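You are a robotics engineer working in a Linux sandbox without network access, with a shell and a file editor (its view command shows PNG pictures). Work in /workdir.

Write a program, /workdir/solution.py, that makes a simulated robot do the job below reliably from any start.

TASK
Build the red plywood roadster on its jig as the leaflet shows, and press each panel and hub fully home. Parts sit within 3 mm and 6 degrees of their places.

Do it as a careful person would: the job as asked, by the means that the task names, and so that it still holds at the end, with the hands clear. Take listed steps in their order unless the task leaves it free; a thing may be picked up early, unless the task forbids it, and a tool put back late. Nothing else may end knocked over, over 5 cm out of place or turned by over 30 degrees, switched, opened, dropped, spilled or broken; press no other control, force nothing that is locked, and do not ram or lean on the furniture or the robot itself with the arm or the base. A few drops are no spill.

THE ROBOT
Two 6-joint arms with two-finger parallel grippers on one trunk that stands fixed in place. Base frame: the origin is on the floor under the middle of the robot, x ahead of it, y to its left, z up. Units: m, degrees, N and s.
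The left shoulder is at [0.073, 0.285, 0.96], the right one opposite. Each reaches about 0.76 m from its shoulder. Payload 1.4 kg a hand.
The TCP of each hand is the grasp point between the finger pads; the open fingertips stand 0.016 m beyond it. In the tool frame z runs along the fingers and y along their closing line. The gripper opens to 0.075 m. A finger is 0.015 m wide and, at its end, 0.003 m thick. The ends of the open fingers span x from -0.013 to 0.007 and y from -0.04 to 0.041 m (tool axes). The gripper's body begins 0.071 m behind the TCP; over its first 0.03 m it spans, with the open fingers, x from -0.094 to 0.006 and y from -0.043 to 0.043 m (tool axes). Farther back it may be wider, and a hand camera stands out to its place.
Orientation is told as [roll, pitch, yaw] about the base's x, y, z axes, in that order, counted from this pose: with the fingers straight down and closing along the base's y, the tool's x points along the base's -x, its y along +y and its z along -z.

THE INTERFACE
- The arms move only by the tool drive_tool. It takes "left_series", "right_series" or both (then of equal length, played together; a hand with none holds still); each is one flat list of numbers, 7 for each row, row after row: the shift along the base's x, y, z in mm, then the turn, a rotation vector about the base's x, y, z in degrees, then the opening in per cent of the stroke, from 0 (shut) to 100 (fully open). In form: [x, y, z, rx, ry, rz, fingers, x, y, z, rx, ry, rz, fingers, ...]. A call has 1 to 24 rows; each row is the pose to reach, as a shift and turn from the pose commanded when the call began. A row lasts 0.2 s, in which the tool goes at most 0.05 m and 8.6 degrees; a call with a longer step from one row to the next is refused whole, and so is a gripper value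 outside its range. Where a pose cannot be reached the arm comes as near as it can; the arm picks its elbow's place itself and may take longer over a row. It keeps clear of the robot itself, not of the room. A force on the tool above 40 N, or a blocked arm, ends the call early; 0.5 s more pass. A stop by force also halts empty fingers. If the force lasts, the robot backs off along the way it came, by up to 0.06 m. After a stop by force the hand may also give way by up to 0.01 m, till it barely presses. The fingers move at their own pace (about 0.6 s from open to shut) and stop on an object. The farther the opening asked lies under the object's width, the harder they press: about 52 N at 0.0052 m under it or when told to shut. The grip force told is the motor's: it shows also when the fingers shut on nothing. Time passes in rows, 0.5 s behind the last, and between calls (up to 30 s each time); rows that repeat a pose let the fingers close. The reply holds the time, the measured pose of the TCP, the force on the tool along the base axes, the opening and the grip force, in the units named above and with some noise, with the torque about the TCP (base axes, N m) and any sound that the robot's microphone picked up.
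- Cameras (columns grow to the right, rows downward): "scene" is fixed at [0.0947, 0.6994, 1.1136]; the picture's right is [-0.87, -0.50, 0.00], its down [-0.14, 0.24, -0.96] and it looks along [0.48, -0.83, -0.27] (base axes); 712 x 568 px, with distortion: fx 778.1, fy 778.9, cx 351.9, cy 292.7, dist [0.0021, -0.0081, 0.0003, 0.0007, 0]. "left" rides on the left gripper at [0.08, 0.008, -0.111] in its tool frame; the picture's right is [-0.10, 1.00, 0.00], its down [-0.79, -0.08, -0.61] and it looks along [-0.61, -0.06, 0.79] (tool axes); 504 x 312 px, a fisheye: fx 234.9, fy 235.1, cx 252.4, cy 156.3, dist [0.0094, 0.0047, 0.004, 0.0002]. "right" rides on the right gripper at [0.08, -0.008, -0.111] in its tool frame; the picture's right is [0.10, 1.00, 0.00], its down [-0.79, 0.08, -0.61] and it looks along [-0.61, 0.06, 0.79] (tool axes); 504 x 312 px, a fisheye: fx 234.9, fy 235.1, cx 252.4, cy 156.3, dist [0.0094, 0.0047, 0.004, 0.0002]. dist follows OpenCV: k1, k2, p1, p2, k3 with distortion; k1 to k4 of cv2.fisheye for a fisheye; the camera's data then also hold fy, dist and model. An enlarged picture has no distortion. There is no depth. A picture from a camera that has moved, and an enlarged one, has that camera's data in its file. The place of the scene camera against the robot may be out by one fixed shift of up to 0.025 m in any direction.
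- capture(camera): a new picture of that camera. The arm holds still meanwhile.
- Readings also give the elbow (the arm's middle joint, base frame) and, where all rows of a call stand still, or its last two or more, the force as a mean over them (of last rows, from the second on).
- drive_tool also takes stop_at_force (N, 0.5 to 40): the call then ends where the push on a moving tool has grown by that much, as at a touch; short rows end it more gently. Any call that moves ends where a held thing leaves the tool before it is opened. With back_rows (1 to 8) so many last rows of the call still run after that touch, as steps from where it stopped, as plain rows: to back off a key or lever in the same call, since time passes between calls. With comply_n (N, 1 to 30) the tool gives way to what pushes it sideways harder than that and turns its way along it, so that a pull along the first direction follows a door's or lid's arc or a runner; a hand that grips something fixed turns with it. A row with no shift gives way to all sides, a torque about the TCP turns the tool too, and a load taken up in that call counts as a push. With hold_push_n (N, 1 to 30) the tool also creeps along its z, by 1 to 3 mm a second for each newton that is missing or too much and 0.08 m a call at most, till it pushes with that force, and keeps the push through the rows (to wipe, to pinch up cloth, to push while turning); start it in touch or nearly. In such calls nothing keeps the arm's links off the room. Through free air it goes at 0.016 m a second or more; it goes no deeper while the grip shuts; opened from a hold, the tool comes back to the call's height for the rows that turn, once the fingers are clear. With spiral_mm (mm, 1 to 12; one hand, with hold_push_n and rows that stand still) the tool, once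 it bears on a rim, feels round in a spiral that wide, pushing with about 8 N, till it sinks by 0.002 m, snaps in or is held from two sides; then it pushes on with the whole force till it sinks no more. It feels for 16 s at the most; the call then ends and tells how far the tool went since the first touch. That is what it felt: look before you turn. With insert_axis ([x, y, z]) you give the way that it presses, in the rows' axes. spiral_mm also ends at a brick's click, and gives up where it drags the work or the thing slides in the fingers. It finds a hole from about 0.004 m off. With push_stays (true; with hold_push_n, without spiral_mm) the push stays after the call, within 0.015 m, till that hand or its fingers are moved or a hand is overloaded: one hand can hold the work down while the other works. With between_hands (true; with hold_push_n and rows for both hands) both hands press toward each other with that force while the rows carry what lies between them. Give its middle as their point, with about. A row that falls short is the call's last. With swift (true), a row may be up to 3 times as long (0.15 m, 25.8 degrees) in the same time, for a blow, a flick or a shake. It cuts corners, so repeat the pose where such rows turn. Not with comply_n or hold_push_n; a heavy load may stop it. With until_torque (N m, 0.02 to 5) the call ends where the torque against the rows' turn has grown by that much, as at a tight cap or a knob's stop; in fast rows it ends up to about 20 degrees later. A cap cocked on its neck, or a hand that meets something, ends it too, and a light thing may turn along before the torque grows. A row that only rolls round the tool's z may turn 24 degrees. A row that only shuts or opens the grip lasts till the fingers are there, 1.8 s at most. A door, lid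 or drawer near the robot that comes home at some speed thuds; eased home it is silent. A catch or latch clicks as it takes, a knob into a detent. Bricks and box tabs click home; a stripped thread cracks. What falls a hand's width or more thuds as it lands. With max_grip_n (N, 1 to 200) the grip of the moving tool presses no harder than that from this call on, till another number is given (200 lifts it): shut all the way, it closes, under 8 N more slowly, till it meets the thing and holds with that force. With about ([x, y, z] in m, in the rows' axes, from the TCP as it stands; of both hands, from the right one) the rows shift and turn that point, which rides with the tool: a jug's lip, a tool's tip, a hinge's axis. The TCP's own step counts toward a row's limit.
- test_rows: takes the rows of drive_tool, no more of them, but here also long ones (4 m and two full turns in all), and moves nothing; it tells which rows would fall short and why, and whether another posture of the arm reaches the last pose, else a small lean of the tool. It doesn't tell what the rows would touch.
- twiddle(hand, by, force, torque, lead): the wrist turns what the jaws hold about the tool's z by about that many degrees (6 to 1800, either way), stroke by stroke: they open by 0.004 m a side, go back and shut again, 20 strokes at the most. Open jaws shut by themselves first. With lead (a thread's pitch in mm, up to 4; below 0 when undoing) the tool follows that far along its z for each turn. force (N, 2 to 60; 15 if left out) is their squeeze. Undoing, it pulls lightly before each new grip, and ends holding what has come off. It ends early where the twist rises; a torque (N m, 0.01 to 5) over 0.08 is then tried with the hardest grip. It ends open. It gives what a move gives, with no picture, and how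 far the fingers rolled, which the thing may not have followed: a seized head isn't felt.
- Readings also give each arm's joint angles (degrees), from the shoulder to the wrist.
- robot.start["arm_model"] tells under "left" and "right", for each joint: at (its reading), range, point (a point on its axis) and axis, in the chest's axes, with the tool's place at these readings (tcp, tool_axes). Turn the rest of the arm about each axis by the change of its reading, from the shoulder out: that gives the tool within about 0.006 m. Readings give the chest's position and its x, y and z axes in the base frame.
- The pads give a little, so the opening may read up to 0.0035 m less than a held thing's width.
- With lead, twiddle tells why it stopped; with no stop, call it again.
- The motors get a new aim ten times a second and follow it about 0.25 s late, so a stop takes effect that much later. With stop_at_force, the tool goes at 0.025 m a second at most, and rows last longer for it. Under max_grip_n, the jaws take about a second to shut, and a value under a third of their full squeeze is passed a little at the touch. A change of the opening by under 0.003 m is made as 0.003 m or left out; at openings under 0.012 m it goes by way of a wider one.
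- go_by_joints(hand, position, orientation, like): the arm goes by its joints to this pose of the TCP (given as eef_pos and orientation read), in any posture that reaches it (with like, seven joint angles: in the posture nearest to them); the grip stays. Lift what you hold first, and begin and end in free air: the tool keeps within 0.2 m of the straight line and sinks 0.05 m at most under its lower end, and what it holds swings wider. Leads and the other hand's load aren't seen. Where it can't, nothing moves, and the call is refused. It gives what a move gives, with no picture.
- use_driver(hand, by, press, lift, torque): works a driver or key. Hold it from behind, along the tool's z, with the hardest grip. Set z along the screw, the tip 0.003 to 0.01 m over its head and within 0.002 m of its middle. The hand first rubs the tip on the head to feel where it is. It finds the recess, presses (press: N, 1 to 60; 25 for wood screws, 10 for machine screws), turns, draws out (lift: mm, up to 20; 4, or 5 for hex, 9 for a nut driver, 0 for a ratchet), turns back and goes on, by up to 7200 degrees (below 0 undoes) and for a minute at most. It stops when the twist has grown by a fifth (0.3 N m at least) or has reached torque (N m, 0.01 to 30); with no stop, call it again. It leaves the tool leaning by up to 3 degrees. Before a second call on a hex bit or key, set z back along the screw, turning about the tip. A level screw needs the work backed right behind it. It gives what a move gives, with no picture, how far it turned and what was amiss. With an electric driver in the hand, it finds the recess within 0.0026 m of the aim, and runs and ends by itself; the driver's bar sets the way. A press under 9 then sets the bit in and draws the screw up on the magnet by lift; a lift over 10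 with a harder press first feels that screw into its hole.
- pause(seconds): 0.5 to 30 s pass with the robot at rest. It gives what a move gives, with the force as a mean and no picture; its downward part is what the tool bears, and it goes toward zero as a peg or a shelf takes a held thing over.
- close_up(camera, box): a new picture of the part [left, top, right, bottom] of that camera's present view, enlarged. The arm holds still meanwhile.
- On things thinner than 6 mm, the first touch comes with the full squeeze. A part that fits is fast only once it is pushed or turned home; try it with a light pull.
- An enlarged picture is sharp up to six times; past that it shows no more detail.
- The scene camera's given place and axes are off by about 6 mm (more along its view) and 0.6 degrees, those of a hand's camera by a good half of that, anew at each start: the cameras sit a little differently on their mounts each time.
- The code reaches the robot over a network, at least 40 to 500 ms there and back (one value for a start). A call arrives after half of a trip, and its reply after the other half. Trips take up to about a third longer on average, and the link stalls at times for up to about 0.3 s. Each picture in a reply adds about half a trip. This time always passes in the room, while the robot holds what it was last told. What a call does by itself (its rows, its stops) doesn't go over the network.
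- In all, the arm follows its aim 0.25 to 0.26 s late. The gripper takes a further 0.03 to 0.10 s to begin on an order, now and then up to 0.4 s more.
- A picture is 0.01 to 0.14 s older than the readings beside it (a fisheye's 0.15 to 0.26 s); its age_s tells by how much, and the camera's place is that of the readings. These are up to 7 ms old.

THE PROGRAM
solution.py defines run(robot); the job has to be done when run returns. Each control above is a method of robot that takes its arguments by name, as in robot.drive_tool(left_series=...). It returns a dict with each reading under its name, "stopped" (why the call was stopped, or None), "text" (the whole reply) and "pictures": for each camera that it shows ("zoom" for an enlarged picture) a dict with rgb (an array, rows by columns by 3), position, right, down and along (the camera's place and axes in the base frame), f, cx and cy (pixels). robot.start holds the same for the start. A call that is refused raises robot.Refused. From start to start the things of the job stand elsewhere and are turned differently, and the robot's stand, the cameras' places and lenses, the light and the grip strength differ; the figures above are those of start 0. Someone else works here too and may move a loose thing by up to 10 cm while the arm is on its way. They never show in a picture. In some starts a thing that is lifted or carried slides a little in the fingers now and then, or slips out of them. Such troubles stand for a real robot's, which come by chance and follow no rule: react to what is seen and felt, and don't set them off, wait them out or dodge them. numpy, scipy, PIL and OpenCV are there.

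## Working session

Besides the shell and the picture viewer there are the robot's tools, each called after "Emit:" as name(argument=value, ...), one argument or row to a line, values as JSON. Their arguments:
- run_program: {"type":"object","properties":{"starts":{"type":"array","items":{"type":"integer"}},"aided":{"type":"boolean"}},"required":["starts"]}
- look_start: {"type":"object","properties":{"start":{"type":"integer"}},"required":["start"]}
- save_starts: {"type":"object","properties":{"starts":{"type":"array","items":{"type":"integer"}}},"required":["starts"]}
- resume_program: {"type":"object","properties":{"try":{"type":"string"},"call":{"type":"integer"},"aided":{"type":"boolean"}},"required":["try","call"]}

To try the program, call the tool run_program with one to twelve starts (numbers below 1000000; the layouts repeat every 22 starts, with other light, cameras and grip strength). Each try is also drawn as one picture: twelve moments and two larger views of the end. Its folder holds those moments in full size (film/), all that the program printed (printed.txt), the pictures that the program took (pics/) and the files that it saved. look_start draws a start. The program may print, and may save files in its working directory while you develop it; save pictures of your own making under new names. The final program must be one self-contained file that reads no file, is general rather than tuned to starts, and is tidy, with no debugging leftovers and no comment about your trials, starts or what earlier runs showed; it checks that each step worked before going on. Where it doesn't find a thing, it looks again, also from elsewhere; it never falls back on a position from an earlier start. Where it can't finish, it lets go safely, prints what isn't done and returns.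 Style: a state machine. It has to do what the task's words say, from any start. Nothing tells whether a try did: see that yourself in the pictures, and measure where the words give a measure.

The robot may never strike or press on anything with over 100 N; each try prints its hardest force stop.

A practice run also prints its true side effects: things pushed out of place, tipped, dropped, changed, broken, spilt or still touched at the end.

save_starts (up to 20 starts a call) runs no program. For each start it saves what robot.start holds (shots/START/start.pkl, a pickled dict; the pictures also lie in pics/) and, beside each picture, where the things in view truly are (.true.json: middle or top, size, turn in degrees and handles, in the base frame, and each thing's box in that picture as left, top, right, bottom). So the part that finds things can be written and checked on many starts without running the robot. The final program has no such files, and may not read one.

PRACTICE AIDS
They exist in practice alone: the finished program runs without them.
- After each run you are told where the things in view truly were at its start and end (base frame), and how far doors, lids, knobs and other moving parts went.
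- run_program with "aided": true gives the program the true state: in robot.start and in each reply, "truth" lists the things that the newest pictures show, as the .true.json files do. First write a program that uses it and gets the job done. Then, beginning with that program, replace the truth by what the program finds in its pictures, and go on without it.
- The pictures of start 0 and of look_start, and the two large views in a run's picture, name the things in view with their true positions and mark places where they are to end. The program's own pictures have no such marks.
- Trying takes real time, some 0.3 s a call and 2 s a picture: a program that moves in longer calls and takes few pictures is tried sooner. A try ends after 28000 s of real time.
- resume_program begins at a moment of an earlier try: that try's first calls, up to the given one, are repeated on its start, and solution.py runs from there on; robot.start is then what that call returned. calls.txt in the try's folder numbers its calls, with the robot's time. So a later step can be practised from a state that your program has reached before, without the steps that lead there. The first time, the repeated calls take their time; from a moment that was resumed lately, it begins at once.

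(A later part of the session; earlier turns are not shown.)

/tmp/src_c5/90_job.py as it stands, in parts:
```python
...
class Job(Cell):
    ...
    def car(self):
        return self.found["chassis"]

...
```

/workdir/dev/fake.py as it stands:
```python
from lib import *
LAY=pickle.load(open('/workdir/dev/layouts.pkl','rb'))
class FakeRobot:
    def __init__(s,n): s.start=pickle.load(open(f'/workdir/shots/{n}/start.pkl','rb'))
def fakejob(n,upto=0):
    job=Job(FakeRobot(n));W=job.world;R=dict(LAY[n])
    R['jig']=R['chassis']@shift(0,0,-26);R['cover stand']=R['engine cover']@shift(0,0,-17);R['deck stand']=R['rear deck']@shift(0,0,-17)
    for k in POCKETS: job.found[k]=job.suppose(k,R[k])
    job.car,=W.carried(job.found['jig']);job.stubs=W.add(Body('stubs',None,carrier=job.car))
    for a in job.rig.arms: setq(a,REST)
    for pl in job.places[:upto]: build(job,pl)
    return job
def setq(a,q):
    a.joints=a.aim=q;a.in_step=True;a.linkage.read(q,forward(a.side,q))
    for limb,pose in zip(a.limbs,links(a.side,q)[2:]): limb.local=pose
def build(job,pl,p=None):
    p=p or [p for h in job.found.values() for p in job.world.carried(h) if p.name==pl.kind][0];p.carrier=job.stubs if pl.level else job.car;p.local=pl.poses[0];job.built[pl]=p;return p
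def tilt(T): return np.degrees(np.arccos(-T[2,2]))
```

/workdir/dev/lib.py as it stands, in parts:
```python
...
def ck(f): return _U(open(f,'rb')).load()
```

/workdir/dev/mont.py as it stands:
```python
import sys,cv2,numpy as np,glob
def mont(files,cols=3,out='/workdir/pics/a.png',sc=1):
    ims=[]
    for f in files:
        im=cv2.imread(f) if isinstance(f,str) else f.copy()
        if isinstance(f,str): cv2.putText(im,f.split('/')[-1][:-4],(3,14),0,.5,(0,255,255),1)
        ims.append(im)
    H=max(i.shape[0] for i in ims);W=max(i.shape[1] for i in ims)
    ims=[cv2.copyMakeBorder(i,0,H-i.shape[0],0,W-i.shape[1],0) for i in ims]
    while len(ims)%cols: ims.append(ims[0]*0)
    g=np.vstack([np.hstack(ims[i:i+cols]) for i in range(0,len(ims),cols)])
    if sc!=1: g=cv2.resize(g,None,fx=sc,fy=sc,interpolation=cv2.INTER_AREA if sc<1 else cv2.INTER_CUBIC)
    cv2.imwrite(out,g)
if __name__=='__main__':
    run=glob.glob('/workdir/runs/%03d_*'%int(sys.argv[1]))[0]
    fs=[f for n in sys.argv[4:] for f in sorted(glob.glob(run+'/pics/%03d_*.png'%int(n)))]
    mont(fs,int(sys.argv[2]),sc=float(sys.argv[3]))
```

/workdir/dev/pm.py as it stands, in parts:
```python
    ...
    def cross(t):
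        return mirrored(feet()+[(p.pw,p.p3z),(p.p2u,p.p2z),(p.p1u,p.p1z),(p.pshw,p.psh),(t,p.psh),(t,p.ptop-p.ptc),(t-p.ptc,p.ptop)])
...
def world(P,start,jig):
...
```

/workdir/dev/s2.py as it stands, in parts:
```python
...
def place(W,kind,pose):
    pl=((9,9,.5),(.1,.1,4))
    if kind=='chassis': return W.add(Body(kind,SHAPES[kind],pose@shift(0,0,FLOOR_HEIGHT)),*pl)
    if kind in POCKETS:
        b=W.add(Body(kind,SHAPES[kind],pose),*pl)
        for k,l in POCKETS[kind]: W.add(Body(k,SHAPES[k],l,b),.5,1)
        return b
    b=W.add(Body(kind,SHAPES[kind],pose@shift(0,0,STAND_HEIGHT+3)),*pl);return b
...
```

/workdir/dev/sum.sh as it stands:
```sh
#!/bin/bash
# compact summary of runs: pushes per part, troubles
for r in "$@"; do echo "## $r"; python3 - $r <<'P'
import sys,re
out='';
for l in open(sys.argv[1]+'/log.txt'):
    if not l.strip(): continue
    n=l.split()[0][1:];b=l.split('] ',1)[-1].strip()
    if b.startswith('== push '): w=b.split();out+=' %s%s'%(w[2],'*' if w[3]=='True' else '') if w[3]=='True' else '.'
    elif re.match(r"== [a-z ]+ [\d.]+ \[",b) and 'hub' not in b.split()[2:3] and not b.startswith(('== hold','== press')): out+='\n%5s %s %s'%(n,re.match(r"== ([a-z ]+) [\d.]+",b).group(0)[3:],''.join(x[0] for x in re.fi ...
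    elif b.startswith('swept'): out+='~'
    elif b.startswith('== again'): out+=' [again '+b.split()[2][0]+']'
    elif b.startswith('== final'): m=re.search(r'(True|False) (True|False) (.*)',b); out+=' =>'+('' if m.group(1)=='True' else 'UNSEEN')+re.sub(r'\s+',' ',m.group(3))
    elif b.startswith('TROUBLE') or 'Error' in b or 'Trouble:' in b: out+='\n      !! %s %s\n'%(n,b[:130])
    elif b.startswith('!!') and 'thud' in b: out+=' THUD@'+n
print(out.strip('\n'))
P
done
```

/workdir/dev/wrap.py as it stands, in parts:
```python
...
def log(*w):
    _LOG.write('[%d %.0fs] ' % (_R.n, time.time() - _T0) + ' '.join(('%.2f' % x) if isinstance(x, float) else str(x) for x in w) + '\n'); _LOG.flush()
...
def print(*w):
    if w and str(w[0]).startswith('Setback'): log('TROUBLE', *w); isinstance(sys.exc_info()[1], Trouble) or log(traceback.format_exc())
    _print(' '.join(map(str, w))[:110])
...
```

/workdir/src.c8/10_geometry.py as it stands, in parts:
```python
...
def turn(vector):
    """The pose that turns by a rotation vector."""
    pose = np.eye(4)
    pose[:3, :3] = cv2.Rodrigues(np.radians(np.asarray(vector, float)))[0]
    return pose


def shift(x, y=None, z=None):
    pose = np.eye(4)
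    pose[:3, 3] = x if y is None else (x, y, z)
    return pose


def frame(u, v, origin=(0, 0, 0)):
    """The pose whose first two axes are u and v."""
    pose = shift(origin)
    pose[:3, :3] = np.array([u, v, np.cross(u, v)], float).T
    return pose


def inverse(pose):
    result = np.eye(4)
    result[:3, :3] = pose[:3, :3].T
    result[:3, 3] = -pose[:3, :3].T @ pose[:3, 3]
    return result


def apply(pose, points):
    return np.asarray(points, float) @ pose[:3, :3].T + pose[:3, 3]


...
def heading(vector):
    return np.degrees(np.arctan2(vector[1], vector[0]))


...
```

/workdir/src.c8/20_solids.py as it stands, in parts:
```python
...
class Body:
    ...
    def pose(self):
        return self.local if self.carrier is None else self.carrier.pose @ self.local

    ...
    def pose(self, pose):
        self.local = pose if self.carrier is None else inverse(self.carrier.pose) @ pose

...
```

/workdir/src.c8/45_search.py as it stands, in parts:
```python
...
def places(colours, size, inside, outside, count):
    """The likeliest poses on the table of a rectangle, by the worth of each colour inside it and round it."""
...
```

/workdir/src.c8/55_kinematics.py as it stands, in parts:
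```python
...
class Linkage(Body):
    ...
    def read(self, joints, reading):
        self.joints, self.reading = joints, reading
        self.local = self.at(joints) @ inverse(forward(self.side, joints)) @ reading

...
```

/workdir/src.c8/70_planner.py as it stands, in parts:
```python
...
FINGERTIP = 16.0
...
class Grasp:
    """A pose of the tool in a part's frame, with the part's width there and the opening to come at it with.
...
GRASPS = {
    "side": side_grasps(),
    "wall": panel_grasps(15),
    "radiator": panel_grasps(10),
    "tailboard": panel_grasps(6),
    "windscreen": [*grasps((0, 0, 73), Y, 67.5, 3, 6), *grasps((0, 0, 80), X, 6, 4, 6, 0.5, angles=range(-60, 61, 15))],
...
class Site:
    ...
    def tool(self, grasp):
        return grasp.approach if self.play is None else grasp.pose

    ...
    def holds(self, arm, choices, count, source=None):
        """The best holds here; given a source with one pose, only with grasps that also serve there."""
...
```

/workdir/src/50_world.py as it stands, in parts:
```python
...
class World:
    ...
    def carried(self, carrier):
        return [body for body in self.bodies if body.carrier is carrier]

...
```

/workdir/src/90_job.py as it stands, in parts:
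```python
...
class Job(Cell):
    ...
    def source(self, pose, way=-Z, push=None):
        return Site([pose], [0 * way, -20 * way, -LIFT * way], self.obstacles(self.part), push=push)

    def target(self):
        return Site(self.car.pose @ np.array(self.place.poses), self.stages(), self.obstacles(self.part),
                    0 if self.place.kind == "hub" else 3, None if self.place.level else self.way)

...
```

```bash
cd /workdir; dev/sum.sh runs/034_start7 runs/034_start3 runs/034_start16 runs/030_start8 | grep -A3 "hub\|##" | cut -c1-230 | grep -v "wall\|side\|tail\|^--"; cat dev/t6.py; cat dev/lib.py
```

```text
## runs/034_start7
      !! 178 TROUBLE Setback in hand_over: the right arm stopped: time: 293.5
 1001 rear left hub 7.00 ll~ =>[ -0.3 4.4 -0.3 -12.9 0.5 -1.4] [again l].... =>[ 0.1 4.1 -0.3 -11.9 -0.7 0.3] [again l]..... =>[ 0. 3.7 -0.2 -9.8 2.7 0.1] [again l]. 20* =>[-0. 0. 0.1 0.1 -0. 0.1]
 1167 rear right hub 7.30 rr~~~~~~~~
      !! 1230 TROUBLE Setback in insert: the rear right hub does not go in
~~ =>[ 0.1 -4.5 -0.5 2. 0.1 0.9] [again r].. 26* =>[ 0. -0. -0.1 -0.1 -0. -0. ]
 1302 front left hub 7.00 rr =>[-0.7 3.8 -0.6 -8.4 -0.1 2.8] [again l]. 20* =>[ 0. 0. -0. -0. -0. 0.]
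 1389 front right hub 5.60 rr~~ =>[ 0.1 -3.7 -0.4 1.3 0. 1.4] [again r].... =>[ 0. -3.6 0.3 -0.2 0.1 1.3] [again r]... 32* =>[ 0.2 -0. 0. -0. 0. 0. ]
## runs/034_start3
  775 rear left hub 6.50 rr~ =>[-1.6 -1.1 -0.4 6.8 -1.6 -4.2] [again l]
      !! 833 TROUBLE Setback in regrasp: the hub is not where it was
 =>UNSEEN[-1.6 -1.1 -0.4 6.8 -1.6 -4.2]
      !! 920 TROUBLE Setback in search: the hub is nowhere to be seen

      !! 976 TROUBLE Setback in search: the hub is nowhere to be seen

      !! 1032 TROUBLE Setback in search: the hub is nowhere to be seen

      !! 1088 TROUBLE Setback in search: the hub is nowhere to be seen

      !! 1144 TROUBLE Setback in search: the hub is nowhere to be seen

      !! 1197 TROUBLE Setback in search: the hub is nowhere to be seen

      !! 1253 TROUBLE Setback in search: the hub is nowhere to be seen
## runs/034_start16
  934 rear left hub 6.70 rr
      !! 964 TROUBLE Setback in offer: the rear left hub is out of sight
 =>[-0.2 5.2 -0.1 -2.5 1.9 -0.4] [again l]. 20* =>[ 0. 0.2 0. 0. -0. -0. ]
 1025 rear right hub 5.90 rr~~~~~~~~
      !! 1096 TROUBLE Setback in insert: the rear right hub does not go in
~~~~~ =>[ 0.3 -4.6 -0.7 11.2 0.4 2. ] [again r].... =>[ 0.2 -4.2 -0.5 11.9 1.5 0.7] [again r]..... =>[ 0.4 -5.3 0.1 -0.2 -0.3 -4.4] [again r]...... =>[-0.1 -4.9 -0.4 1.1 -0.8 -2.2] [again r]...... =>[ 0. -4.9 -0.2 1. 0.1 -2.3] [ag
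## runs/030_start8
  959 width 24.20 ....... =>[ 0. 1.6 0.1 0.6 -0. 2.1]
 1013 width 24.50 ..... 39* =>[-0.1 1.3 0.2 0.4 0.2 0.7]
 1042 rear right hub 6.10 rr~~~~~~ =>[ 0.1 -5.2 -0.5 7.6 0.2 1.6]
 1131 width 24.20 ... 26* =>[-0. -0.6 -0.1 -0.2 -2. -0.3]
 1154 front left hub 5.40 rr =>[-0.3 4.6 -0.3 -5.6 0.3 -1.6]
 1212 width 24.50 ..... 39* =>[-0.1 1.2 0.1 0.4 -0.7 0.8]
 1239 front right hub 4.60 rr~ =>[ 0.1 -5.3 -0.6 9.9 0.4 -2.5]
 1306 width 24.50 ..... 39* =>[ 0. -0.7 -0. -0.4 1.2 -0. ]
from fake import *
print({k:len(v) for k,v in PASSING.items()})
for n,k in [(12,4),(2,6),(13,6),(2,0),(2,1),(7,0),(7,1),(16,0),(16,1),(19,0),(19,1),(10,1),(12,1),(1,1),(15,6)]:
  job=fakejob(n,k);job.place=job.places[k]
  for p in [p for h in job.found.values() for p in job.world.carried(h) if p.name==job.place.kind]:
    job.part=p;s=job.source(p.pose);t=job.target()
    t0=time.time();r=best_route(job.rig,p,s,t);print(n,p.name,r and [(h.arm.name[0],round(float(h.cost),1),round(h.grasp.width),h.grasp.pose[:3,3].round().astype(int).tolist()) for h in r],round(time.time()-t0,1))
# loads the src files for offline work
import sys,json,os,glob,pickle,time
sys.path.insert(0,'/workdir/dev')
from mont import mont
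UPTO=os.environ.get('UPTO','99')
for _f in sorted(glob.glob('/workdir/src/*.py')):
    if os.path.basename(_f)[:2]<=UPTO: exec(compile(open(_f).read(),_f,'exec'))
np.set_printoptions(precision=2,suppress=True,linewidth=170)
def ld(f):
    c=json.load(open(f[:-4]+'.json'))
    for k in ('position','right','down','along'): c[k]=np.array(c[k])
    c['rgb']=cv2.imread(f)[:,:,::-1].copy();return c
def campose(c):
    U,_,Vt=np.linalg.svd(np.array([c['right'],c['down'],c['along']]).T)
    T=np.eye(4);T[:3,:3]=U@Vt;T[:3,3]=np.array(c['position'])*1000;return T
def mkview(f,cam=None):
    c=ld(f);v=View(c,cam or Body('cam',None,campose(c)));v.raw=c['rgb'];return v
def overlay(view,scene,bodies,sc=2,col=(0,255,255),raw=None):
    im=cv2.resize(np.ascontiguousarray((view.raw if raw is None else raw)[:,:,::-1]).astype('u1'),None,fx=sc,fy=sc,interpolation=cv2.INTER_CUBIC)
    o=view.camera.pose[:3,3]
    if not bodies: return im
    pts=np.vstack([apply(b.pose,b.shape.points) for b in bodies]);px=view.project(pts);k=view.shows(px,0)
    pts,px=pts[k],px[k];k=cast(scene,o,unit(pts-o))[0]>norm(pts-o)-.4
    for u,v in px[k]: cv2.circle(im,(int(((u+.5)*sc-.5)*16),int(((v+.5)*sc-.5)*16)),9,col,-1,cv2.LINE_AA,4)
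    return im
def truth(s):
    th={}
    for cam in ('scene','left','right'):
        for t in json.load(open(f'/workdir/shots/{s}/pics/000_{cam}.true.json'))['things']: th[(t['name'],tuple(t['centre']))]=t
    return list(th.values())
def racks(s):
    th=truth(s);g=lambda n:[t for t in th if n in t['name']];c=lambda n:np.mean([t['centre'] for t in g(n)],0)*1000
    o={}
    o['side rack']=shift(*c('body side')[:2],740)@turn([0,0,g('body side')[0]['yaw']+180])
    o['panel rack']=shift(*c('cross wall')[:2],740)@turn([0,0,g('cross wall')[0]['yaw']+90])
    o['wheel rack']=shift(*c('road wheel')[:2],740)@turn([0,0,g('road wheel')[0]['yaw']+90])@shift(-21,0,0)
    o['engine cover']=shift(c('engine'))@turn([0,0,g('engine')[0]['yaw']+90])
    o['rear deck']=shift(c('rear deck'))@turn([0,0,g('rear deck')[0]['yaw']+90])
    return o

class _U(pickle.Unpickler):
    def persistent_load(s,p): return None if p[0] in ('robot','none') else SHAPES[p[1]] if p[0]=='shape' else globals()[p[1]]
def ck(f): return _U(open(f,'rb')).load()
```

```bash
cd /workdir/dev; cat > t7.py <<'E'
from lib import *
import re
for r in ('034_start7','034_start16'):
  L=open(f'../runs/{r}/log.txt').read()
  for n in re.findall(r'\[(\d+) \d+s\] STATE press \w+ \w+ hub',L):
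    _,j=ck(f'../runs/{r}/ck{int(n):04d}.pkl');a=j.arm
    T=inverse(j.car.pose)@a.tool.pose
    print(r,n,j.place.name,a.name,'z',T[:3,2].round(2),'x',T[:3,0].round(2),'q',a.joints.round(),j.car.pose[:2,3].round())
E
python3 t7.py; grep -n "push\|!!" ../runs/034_start7/log.txt | tail -22 | cut -c1-220
```

```text
034_start7 1074 rear left hub left z [ 0.26 -0.3  -0.92] x [-0.01 -0.95  0.31] q [ 16.  73.  41.  46.  76. 110.] [549.  -1.]
034_start7 1111 rear left hub left z [ 0.26 -0.31 -0.92] x [-0.04 -0.95  0.31] q [ 16.  73.  40.  47.  76. 109.] [549.  -1.]
034_start7 1153 rear left hub left z [ 0.22 -0.49 -0.84] x [-0.13 -0.87  0.47] q [ 12.  77.  37.  45.  64. 103.] [549.  -1.]
034_start7 1286 rear right hub right z [ 0.25  0.33 -0.91] x [-0.08  0.94  0.32] q [ 16.  70.  45.  42.  76. 104.] [548.  -0.]
034_start7 1375 front left hub left z [ 0.22 -0.62 -0.76] x [ 0.12  0.79 -0.61] q [ 24.  38. 109.  -3.  62. -55.] [549.  -1.]
034_start7 1464 front right hub right z [ 0.21  0.64 -0.74] x [ 0.15 -0.77 -0.62] q [ 25.  37. 111.  -6.  62. -59.] [549.  -1.]
034_start7 1498 front right hub right z [ 0.2   0.65 -0.74] x [ 0.15 -0.76 -0.63] q [ 24.  37. 111.  -6.  60. -59.] [549.  -1.]
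034_start16 1011 rear left hub left z [ 0.22 -0.63 -0.75] x [ 0.13  0.78 -0.61] q [ 29.  67.  52.  26.  62. -62.] [ 508. -106.]
034_start16 1167 rear right hub right z [ 0.24  0.33 -0.91] x [-0.06  0.94  0.32] q [ 3. 54. 78. 30. 68. 94.] [ 508. -105.]
034_start16 1202 rear right hub right z [ 0.24  0.32 -0.92] x [-0.07  0.95  0.31] q [ 4. 54. 78. 30. 68. 94.] [ 508. -105.]
034_start16 1239 rear right hub right z [ 0.24  0.34 -0.91] x [-0.07  0.94  0.33] q [ 3. 54. 78. 30. 67. 94.] [ 508. -105.]
034_start16 1279 rear right hub right z [ 0.24  0.34 -0.91] x [-0.08  0.94  0.33] q [ 4. 54. 78. 30. 67. 94.] [ 508. -105.]
034_start16 1320 rear right hub right z [ 0.24  0.33 -0.91] x [-0.07  0.94  0.33] q [ 4. 54. 78. 30. 67. 94.] [ 508. -106.]
1419:[1119 1935s] == push 32 False [  0.1   0.3   0.1 -10.6   1.1  -1.8] 24.30
1420:[1122 1940s] !! drive_tool stopped in row 8 (left hand): the arm was blocked (hand on something outside); the commanded pose is now the measured one ['stopped in row 8 (left hand): the arm was blocked (hand on somet
1421:[1122 1940s] == push 39 False [ -1.1  -1.2  -0.6 -10.6   1.1  -1.9] 24.30
1457:[1155 1995s] == push 14 False [-0.6  0.9 -1.2  0.1  0.4  0.1] 24.30
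1458:[1157 2000s] !! drive_tool None ['heard: snap']
1459:[1157 2000s] == push 20 True [-0.2 -0.4 -0.8 -0.8  0.6 -0.1] 24.30
1647:[1288 2245s] == push 14 False [ 0.4 -2.2 -2.8  2.8  0.6  0.6] 24.30
1648:[1290 2250s] == push 20 False [ 0.8 -1.3 -2.8  2.9  0.7  0.7] 24.30
1649:[1292 2256s] !! drive_tool None ['heard: snap']
1650:[1292 2256s] == push 26 True [ 0.9  0.2 -2.3  3.   0.7  0.7] 24.30
1755:[1377 2388s] == push 14 False [ 0.  -0.1 -1.1 -0.  -0.5  1.2] 24.50
1756:[1379 2393s] !! drive_tool None ['heard: snap']
1757:[1379 2393s] == push 20 True [-0.3 -1.2 -1.2 -0.  -0.5  1.2] 24.50
1872:[1466 2530s] == push 14 False [-0.5 -1.1 -1.2 -1.  -0.1 -1. ] 24.50
1873:[1468 2535s] == push 20 False [-0.5 -0.6 -1.6 -0.9  0.2 -1.3] 24.50
1874:[1470 2543s] == push 26 False [-0.3 -0.4 -1.6 -0.9  0.3 -1.5] 24.50
1875:[1472 2551s] == push 32 False [-0.2 -0.2 -1.9 -0.8  0.5 -1.7] 24.50
1911:[1500 2599s] == push 14 False [-0.7 -1.8 -0.7 -0.4  0.9 -0.8] 24.50
1912:[1502 2605s] == push 20 False [-0.7 -1.4 -0.9 -0.5  1.  -0.9] 24.50
1913:[1504 2613s] == push 26 False [-0.7 -1.1 -1.  -0.5  1.  -0.9] 24.50
1914:[1506 2620s] !! drive_tool None ['heard: snap']
1915:[1506 2620s] == push 32 True [-1.   0.1 -1.3 -0.1  1.1 -0.8] 24.50
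```

```bash
cd /workdir/dev; cat > t8.py <<'E'
from fake import *
CORN=np.array([(5.5, 0, FINGERTIP), (7, 0, FINGERTIP - 1.5), (-4, 0, FINGERTIP), (-7, 0, FINGERTIP - 1.5)])
def hubg(rolls,tilts,deep,signs=(1,)):
    out=[]
    for way,roll,t,sg in itertools.product((Y,-Y),rolls,tilts,signs):
        down=apply(turn(roll*Y),-Z);along=np.cos(np.radians(t))*down+np.sin(np.radians(t))*way
        x=sg*(np.cos(np.radians(t))*way-np.sin(np.radians(t))*down)
        pose=frame(x,np.cross(along,x));c=apply(pose,CORN)
        front=c[np.argmax(c@way)]
        low=(c@down).max()
        pose=shift((1.6-front@way)*way+down*((1.0-front@down) if deep else 3.4-low))@pose
        g=Grasp(pose,26,4,0);g.info=(roll,t,sg);out.append(g)
    return out
for n in map(int,sys.argv[1:]):
  job=fakejob(n,13);print('layout',n,job.car.pose[:2,3].round(),'rack',job.found['wheel rack'].pose[:2,3].round(),round(heading(job.found['wheel rack'].pose[:,0])))
  for k in range(13,17):
    job.place=job.places[k];hubs=[p for p in job.world.carried(job.found['wheel rack'])];job.part=hubs[0];t=job.target();t.play=3
    s='  %-16s'%job.place.name
    for a in job.rig.arms:
        f=lambda h:'%4.1f %-14s'%(h[0].cost,getattr(h[0].grasp,'info','')) if h else '%-19s'%'-'
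        src=[]
        for p in hubs:
            job.part=p;src+=job.source(p.pose).holds(a,hubg([0],(5,10,15,20),0),1)
        rim=[h for p in hubs for h in job.source(p.pose).holds(a,GRASPS['hub'],1) ] if 0 else []
        s+=' | %s r0 %s any %s src %s'%(a.name[0],f(t.holds(a,hubg([0],(5,10,15,20),0),1)),f(t.holds(a,hubg(range(-45,46,5),(5,10,15,20),0),1)),'%4.1f'%min(h.cost for h in src) if src else '   -')
    print(s,flush=True)
E
(python3 t8.py 0 1 2 3 4 5 6 7 8 9 > /tmp/a.txt &  python3 t8.py 10 11 12 13 14 15 16 17 18 19 > /tmp/b.txt; wait); cat /tmp/a.txt /tmp/b.txt | sed 's/  */ /g; s/, /,/g'
```

```text
layout 0 [508. -51.] rack [ 417. -275.] 1
 rear left hub | l r0 - any 3.4 (45,20,1) src 6.4 | r r0 - any 2.9 (-45,5,1) src 3.2
 rear right hub | l r0 - any - src 6.4 | r r0 2.6 (0,20,1) any 2.1 (-5,15,1) src 3.2
 front left hub | l r0 9.2 (0,20,1) any 4.9 (25,20,1) src 6.4 | r r0 - any 1.8 (-20,5,1) src 3.2
 front right hub | l r0 - any 4.0 (45,5,1) src 6.4 | r r0 2.4 (0,20,1) any 2.4 (10,15,1) src 3.2
layout 1 [508. 100.] rack [ 433. -155.] 7
 rear left hub | l r0 2.9 (0,20,1) any 1.8 (5,10,1) src 5.5 | r r0 - any - src 3.2
 rear right hub | l r0 - any 2.2 (-35,5,1) src 5.5 | r r0 - any 4.2 (45,20,1) src 3.2
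 front left hub | l r0 1.9 (0,10,1) any 1.9 (0,10,1) src 5.5 | r r0 - any - src 3.2
 front right hub | l r0 3.8 (0,5,1) any 1.5 (15,5,1) src 5.5 | r r0 - any - src 3.2
layout 2 [558. 100.] rack [ 479. -139.] -6
 rear left hub | l r0 - any 1.8 (-15,10,1) src - | r r0 - any - src 3.3
 rear right hub | l r0 - any 2.7 (-45,5,1) src - | r r0 - any 3.8 (-45,20,1) src 3.3
 front left hub | l r0 1.8 (0,10,1) any 1.8 (0,10,1) src - | r r0 - any - src 3.3
 front right hub | l r0 - any 1.6 (20,5,1) src - | r r0 - any - src 3.3
layout 3 [ 458. -101.] rack [ 383. -324.] -10
 rear left hub | l r0 - any 4.9 (45,20,1) src - | r r0 - any 1.8 (-25,5,1) src 3.1
 rear right hub | l r0 - any - src - | r r0 1.8 (0,10,1) any 1.8 (0,10,1) src 3.1
 front left hub | l r0 - any - src - | r r0 1.9 (0,5,1) any 1.5 (-15,5,1) src 3.1
 front right hub | l r0 - any - src - | r r0 2.0 (0,15,1) any 2.0 (0,15,1) src 3.1
layout 4 [509. 98.] rack [ 433. -208.] 0
 rear left hub | l r0 2.9 (0,20,1) any 1.8 (5,10,1) src 9.7 | r r0 - any - src 3.2
 rear right hub | l r0 - any 2.2 (-35,5,1) src 9.7 | r r0 - any 4.2 (45,20,1) src 3.2
 front left hub | l r0 1.9 (0,10,1) any 1.9 (0,10,1) src 9.7 | r r0 - any - src 3.2
 front right hub | l r0 4.0 (0,5,1) any 1.5 (15,5,1) src 9.7 | r r0 - any - src 3.2
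layout 5 [508. -99.] rack [ 424. -284.] -5
 rear left hub | l r0 - any 4.2 (-45,20,1) src - | r r0 - any 2.2 (-35,5,1) src 3.2
 rear right hub | l r0 - any - src - | r r0 2.9 (0,20,1) any 1.8 (-5,10,1) src 3.2
 front left hub | l r0 - any - src - | r r0 3.9 (0,5,1) any 1.5 (-15,5,1) src 3.2
 front right hub | l r0 - any - src - | r r0 1.9 (0,10,1) any 1.9 (0,10,1) src 3.2
layout 6 [558. -1.] rack [ 463. -244.] 3
 rear left hub | l r0 - any 2.5 (15,20,1) src 10.3 | r r0 - any - src 3.3
 rear right hub | l r0 - any - src 10.3 | r r0 - any 2.5 (15,20,1) src 3.3
 front left hub | l r0 3.1 (0,20,1) any 3.0 (15,20,1) src 10.3 | r r0 - any 2.8 (-40,5,1) src 3.3
 front right hub | l r0 - any 2.8 (-40,5,1) src 10.3 | r r0 3.0 (0,20,1) any 3.0 (-15,20,1) src 3.3
layout 7 [558. 0.] rack [ 459. -249.] 0
 rear left hub | l r0 - any 2.5 (15,20,1) src - | r r0 - any - src 3.3
 rear right hub | l r0 - any - src - | r r0 - any 2.5 (-15,20,1) src 3.3
 front left hub | l r0 3.0 (0,20,1) any 3.0 (15,20,1) src - | r r0 - any 2.8 (-40,5,1) src 3.3
 front right hub | l r0 - any 2.8 (40,5,1) src - | r r0 3.1 (0,20,1) any 3.0 (-15,20,1) src 3.3
layout 8 [ 508. -100.] rack [ 420. -285.] -7
 rear left hub | l r0 - any 5.2 (35,20,1) src - | r r0 - any 2.8 (-35,5,1) src 3.2
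 rear right hub | l r0 - any - src - | r r0 2.8 (0,20,1) any 1.8 (-5,10,1) src 3.2
 front left hub | l r0 - any - src - | r r0 3.8 (0,5,1) any 1.5 (-15,5,1) src 3.2
 front right hub | l r0 - any - src - | r r0 1.9 (0,10,1) any 1.9 (0,10,1) src 3.2
layout 9 [509. 99.] rack [ 430. -139.] 9
 rear left hub | l r0 2.9 (0,20,1) any 1.8 (5,10,1) src 4.6 | r r0 - any - src 3.2
 rear right hub | l r0 - any 2.2 (-35,5,1) src 4.6 | r r0 - any 4.2 (-45,20,1) src 3.2
 front left hub | l r0 1.9 (0,10,1) any 1.9 (0,10,1) src 4.6 | r r0 - any - src 3.2
 front right hub | l r0 3.9 (0,5,1) any 1.5 (15,5,1) src 4.6 | r r0 - any - src 3.2
layout 10 [507. -0.] rack [ 435. -202.] -10
 rear left hub | l r0 6.1 (0,20,1) any 2.7 (5,15,1) src - | r r0 - any - src 3.2
 rear right hub | l r0 - any - src - | r r0 8.5 (0,20,1) any 2.6 (-5,15,1) src 3.2
 front left hub | l r0 3.6 (0,20,1) any 3.3 (-20,20,1) src - | r r0 - any 2.4 (-30,5,1) src 3.2
 front right hub | l r0 - any 2.5 (30,5,1) src - | r r0 3.6 (0,20,1) any 3.2 (20,20,1) src 3.2
layout 11 [458. -50.] rack [ 354. -272.] -1
 rear left hub | l r0 4.3 (0,20,1) any 3.8 (45,20,1) src 5.1 | r r0 - any 2.3 (-35,5,1) src 3.1
 rear right hub | l r0 - any - src 5.1 | r r0 2.2 (0,15,1) any 2.2 (5,15,1) src 3.1
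 front left hub | l r0 - any 5.9 (35,20,1) src 5.1 | r r0 4.2 (0,5,1) any 1.6 (-15,5,1) src 3.1
 front right hub | l r0 - any 3.1 (40,5,1) src 5.1 | r r0 2.6 (0,20,1) any 2.6 (10,20,1) src 3.1
layout 12 [508. 1.] rack [ 439. -201.] 2
 rear left hub | l r0 - any 2.6 (5,15,1) src 7.7 | r r0 - any - src 3.2
 rear right hub | l r0 - any - src 7.7 | r r0 - any 2.6 (-5,15,1) src 3.2
 front left hub | l r0 3.5 (0,20,1) any 3.2 (-20,20,1) src 7.7 | r r0 - any 2.3 (35,5,1) src 3.2
 front right hub | l r0 - any 2.3 (30,5,1) src 7.7 | r r0 3.5 (0,20,1) any 3.3 (20,20,1) src 3.2
layout 13 [508. 100.] rack [ 437. -114.] 7
 rear left hub | l r0 2.9 (0,20,1) any 1.8 (5,10,1) src 4.2 | r r0 - any - src 3.3
 rear right hub | l r0 - any 2.2 (-35,5,1) src 4.2 | r r0 - any 4.2 (-45,20,1) src 3.3
 front left hub | l r0 1.9 (0,10,1) any 1.9 (0,10,1) src 4.2 | r r0 - any - src 3.3
 front right hub | l r0 3.7 (0,5,1) any 1.5 (15,5,1) src 4.2 | r r0 - any - src 3.3
layout 14 [508. 48.] rack [ 430. -142.] 13
 rear left hub | l r0 2.6 (0,20,1) any 2.1 (5,15,1) src 4.4 | r r0 - any - src 3.3
 rear right hub | l r0 - any 2.9 (45,5,1) src 4.4 | r r0 - any 3.4 (-45,20,1) src 3.3
 front left hub | l r0 2.4 (0,20,1) any 2.4 (-10,15,1) src 4.4 | r r0 - any 3.8 (45,5,1) src 3.3
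 front right hub | l r0 - any 1.8 (20,5,1) src 4.4 | r r0 9.2 (0,20,1) any 4.8 (-25,20,1) src 3.3
layout 15 [508. 100.] rack [ 416. -159.] 4
 rear left hub | l r0 2.8 (0,20,1) any 1.8 (5,10,1) src 6.0 | r r0 - any - src 3.2
 rear right hub | l r0 - any 2.2 (-35,5,1) src 6.0 | r r0 - any 4.2 (45,20,1) src 3.2
 front left hub | l r0 1.9 (0,10,1) any 1.9 (0,10,1) src 6.0 | r r0 - any - src 3.2
 front right hub | l r0 3.7 (0,5,1) any 1.5 (15,5,1) src 6.0 | r r0 - any - src 3.2
layout 16 [508. -99.] rack [ 439. -391.] -5
 rear left hub | l r0 - any 4.2 (45,20,1) src - | r r0 - any 2.2 (-35,5,1) src 3.2
 rear right hub | l r0 - any - src - | r r0 2.9 (0,20,1) any 1.8 (-5,10,1) src 3.2
 front left hub | l r0 - any - src - | r r0 3.8 (0,5,1) any 1.5 (-15,5,1) src 3.2
 front right hub | l r0 - any - src - | r r0 1.9 (0,10,1) any 1.9 (0,10,1) src 3.2
layout 17 [458. 48.] rack [ 389. -226.] 9
 rear left hub | l r0 2.2 (0,15,1) any 2.2 (-5,15,1) src 4.2 | r r0 - any - src 3.1
 rear right hub | l r0 - any 2.4 (35,5,1) src 4.2 | r r0 4.2 (0,20,1) any 3.7 (-45,20,1) src 3.1
 front left hub | l r0 2.6 (0,20,1) any 2.6 (-10,20,1) src 4.2 | r r0 - any 3.0 (-40,5,1) src 3.1
 front right hub | l r0 4.9 (0,5,1) any 1.7 (-15,5,1) src 4.2 | r r0 - any 5.8 (30,20,1) src 3.1
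layout 18 [558. -1.] rack [ 491. -255.] 8
 rear left hub | l r0 - any 2.5 (-15,20,1) src - | r r0 - any - src 3.5
 rear right hub | l r0 - any - src - | r r0 - any 2.5 (-15,15,1) src 3.5
 front left hub | l r0 3.0 (0,20,1) any 3.0 (-10,20,1) src - | r r0 - any 2.8 (-40,5,1) src 3.5
 front right hub | l r0 - any 2.8 (40,5,1) src - | r r0 3.1 (0,20,1) any 3.0 (-15,20,1) src 3.5
layout 19 [ 558. -101.] rack [ 498. -326.] 2
 rear left hub | l r0 - any 3.8 (-45,20,1) src - | r r0 - any 2.8 (-45,5,1) src 3.5
 rear right hub | l r0 - any - src - | r r0 - any 1.8 (15,10,1) src 3.5
 front left hub | l r0 - any 6.5 (45,20,1) src - | r r0 - any 1.7 (-20,5,1) src 3.5
 front right hub | l r0 - any - src - | r r0 1.8 (0,10,1) any 1.8 (0,10,1) src 3.5
```

```bash
cd /workdir; awk -F'[][ ]' '$2>=1190 && $2<=1262' runs/034_start7/log.txt | grep "gate\|swept\|servo" | cut -c1-120; echo; awk -F'[][ ]' '$2>=1050 && $2<=1140' runs/034_start16/log.txt | grep "gate" | cut -c1-120
```

```text
[1195 2054s]   servo r [-1.   4.1  0.1  0.  -0.2 -0.1] -> [-0.2  0.5 -0.3 -0.1 -0.1 -0.2] n 1
[1197 2056s]   servo r [-0.2 -0.  -0.4 -0.2  0.  -0.4] -> [-0.2 -0.  -0.4 -0.2  0.  -0.4] n 0
[1200 2061s]   gate 8.50 [-0.3 -7.2  0.2  1.8  0.4  0.8] [ 1.28  0.63 -0.09]
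[1201 2065s]   swept 1.00 0.50 [ 1.5 -5.1  1.6  2.6  0.3  1.1] [-2.91 -1.79 -0.94]
[1204 2071s]   gate 8.50 [-0.  -7.3  0.   4.2  1.  -0. ] [-0.39 -1.7  -1.12]
[1205 2076s]   swept 1.00 0.40 [ 1.7 -7.3  1.1  3.5  0.6  1.7] [ 0.29 -0.58 -0.56]
[1208 2082s]   gate 8.50 [-0.4 -7.3  0.2  4.3  0.8  1.1] [-0.17 -1.38 -1.12]
[1209 2088s]   swept 1.00 0.32 [ 1.8 -8.5  1.1  4.6  0.8  2.3] [ 1.82  0.73 -0.3 ]
[1212 2094s]   gate 8.50 [-0.3 -7.5  0.2  5.   1.   1.4] [-1.72 -2.73 -1.13]
[1213 2099s]   swept 1.00 0.28 [ 1.3 -8.9  0.9  4.9  0.9  2.3] [ 0.58 -0.43 -0.33]
[1216 2105s]   gate 8.50 [-0.2 -7.5  0.1  5.3  1.   1.8] [-1.82 -3.03 -1.37]
[1217 2111s]   swept 1.00 0.40 [ 1.5 -9.1  0.7  5.1  0.9  2.4] [-0.59 -0.74 -0.58]
[1220 2116s]   gate 8.50 [-0.2 -7.4  0.1  5.   1.   1.6] [-1.65 -2.16 -0.9 ]
[1221 2122s]   swept 1.00 0.54 [ 1.7 -9.1  0.7  5.3  1.1  2.3] [-0.41 -0.45 -0.35]
[1224 2128s]   gate 8.50 [-0.1 -7.3 -0.   4.8  0.8  1.6] [ 1.65 -2.02 -0.93]
[1225 2134s]   swept 1.00 0.70 [  2.2 -10.2   0.6   5.5   1.    2.5] [-0.88 -0.64 -0.71]
[1228 2140s]   gate 8.50 [-0.1 -7.3  0.1  3.9  0.8  1.7] [ 0.03 -3.3  -1.23]
[1229 2146s]   swept 1.00 0.83 [ 3.2 -9.2  1.1  5.1  0.7  2.3] [-0.88 -0.88 -0.84]
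[1242 2169s]   servo r [-0.4  3.4 -0.3  0.2 -0.1  0.1] -> [-0.5  0.5  0.4 -0.   0.  -0.2] n 1
[1245 2172s]   servo r [ 0.4 -0.8  0.9  0.   0.  -0.3] -> [-0.1  0.3 -0.2  0.3  0.2  0.1] n 1
[1247 2174s]   servo r [-0.3  0.4 -0.   0.1  0.2  0.1] -> [-0.3  0.4 -0.   0.1  0.2  0.1] n 0
[1250 2179s]   gate 8.50 [ 0.1 -6.9  0.1  1.2  0.   0.5] [ 0.32 -0.78 -0.42]
[1251 2184s]   swept -1.00 0.50 [-1.2 -6.1  0.1  0.8  0.1  0.5] [-0.67 -2.83 -1.01]
[1254 2189s]   gate 8.50 [-0.4 -6.9  0.2  1.4  0.   0.3] [-0.27 -2.07 -0.79]
[1255 2193s]   swept 1.00 0.46 [ 1.  -7.7  0.2  1.9  0.2  1.1] [-0.81 -1.19 -0.75]
[1258 2198s]   gate 8.50 [-0.4 -2.1 -0.2  2.4  0.2  0.8] [ 0.58 -1.62 -1.28]
[1261 2205s]   gate end [-0.1 -1.9 -0.5  2.5  0.   1.1] [-0.86 -1.84 -0.37]

[1066 1806s]   gate 8.50 [-0.3 -7.3  0.5  1.2 -0.1  0.2] [-0.42 -1.03 -0.51]
[1070 1816s]   gate 8.50 [-0.4 -7.3  0.4  1.8 -0.6 -1.7] [ 1.07 -2.04 -0.61]
[1074 1825s]   gate 8.50 [-0.2 -7.3  0.4  1.6 -0.7 -0.5] [ 0.93 -2.4  -0.68]
[1078 1835s]   gate 8.50 [-0.3 -7.3  0.5  2.  -0.7 -0.1] [-0.85 -2.92 -0.83]
[1082 1845s]   gate 8.50 [-0.4 -7.4  0.5  2.2 -0.5  0. ] [ 0.23 -2.29 -0.57]
[1086 1855s]   gate 8.50 [-0.1 -7.3  0.5  1.8 -0.8 -0.3] [-0.79 -2.32 -0.33]
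[1090 1865s]   gate 8.50 [ 0.5 -7.1  0.3  2.1 -0.9 -0.3] [ 1.39 -2.09 -0.7 ]
[1094 1876s]   gate 8.50 [-0.5 -7.4  0.5  0.9 -0.3  0.6] [-0.93 -1.5  -0.46]
[1119 1918s]   gate 8.50 [ 0.2 -7.3  0.6  0.3  0.1 -0.1] [ 0.31 -0.48 -0.4 ]
[1123 1926s]   gate 8.50 [ 0.3 -7.2  0.5  0.2  0.  -0.4] [-1.92 -3.07 -0.6 ]
[1127 1933s]   gate 8.50 [-0.4 -7.1  0.4  0.2  0.4  0. ] [-1.03 -1.58 -0.63]
[1131 1941s]   gate 8.50 [-0.1 -6.8  0.2  0.1  0.2 -0.4] [ 0.28 -2.54 -0.8 ]
[1135 1950s]   gate 8.50 [-0.2 -6.8  0.3 -0.2  0.2 -0.4] [ 0.66 -2.2  -1.1 ]
[1139 1960s]   gate 8.50 [ 0.2 -3.   0.2  0.6 -0.3 -0.3] [-0.2  -2.67 -0.79]
```

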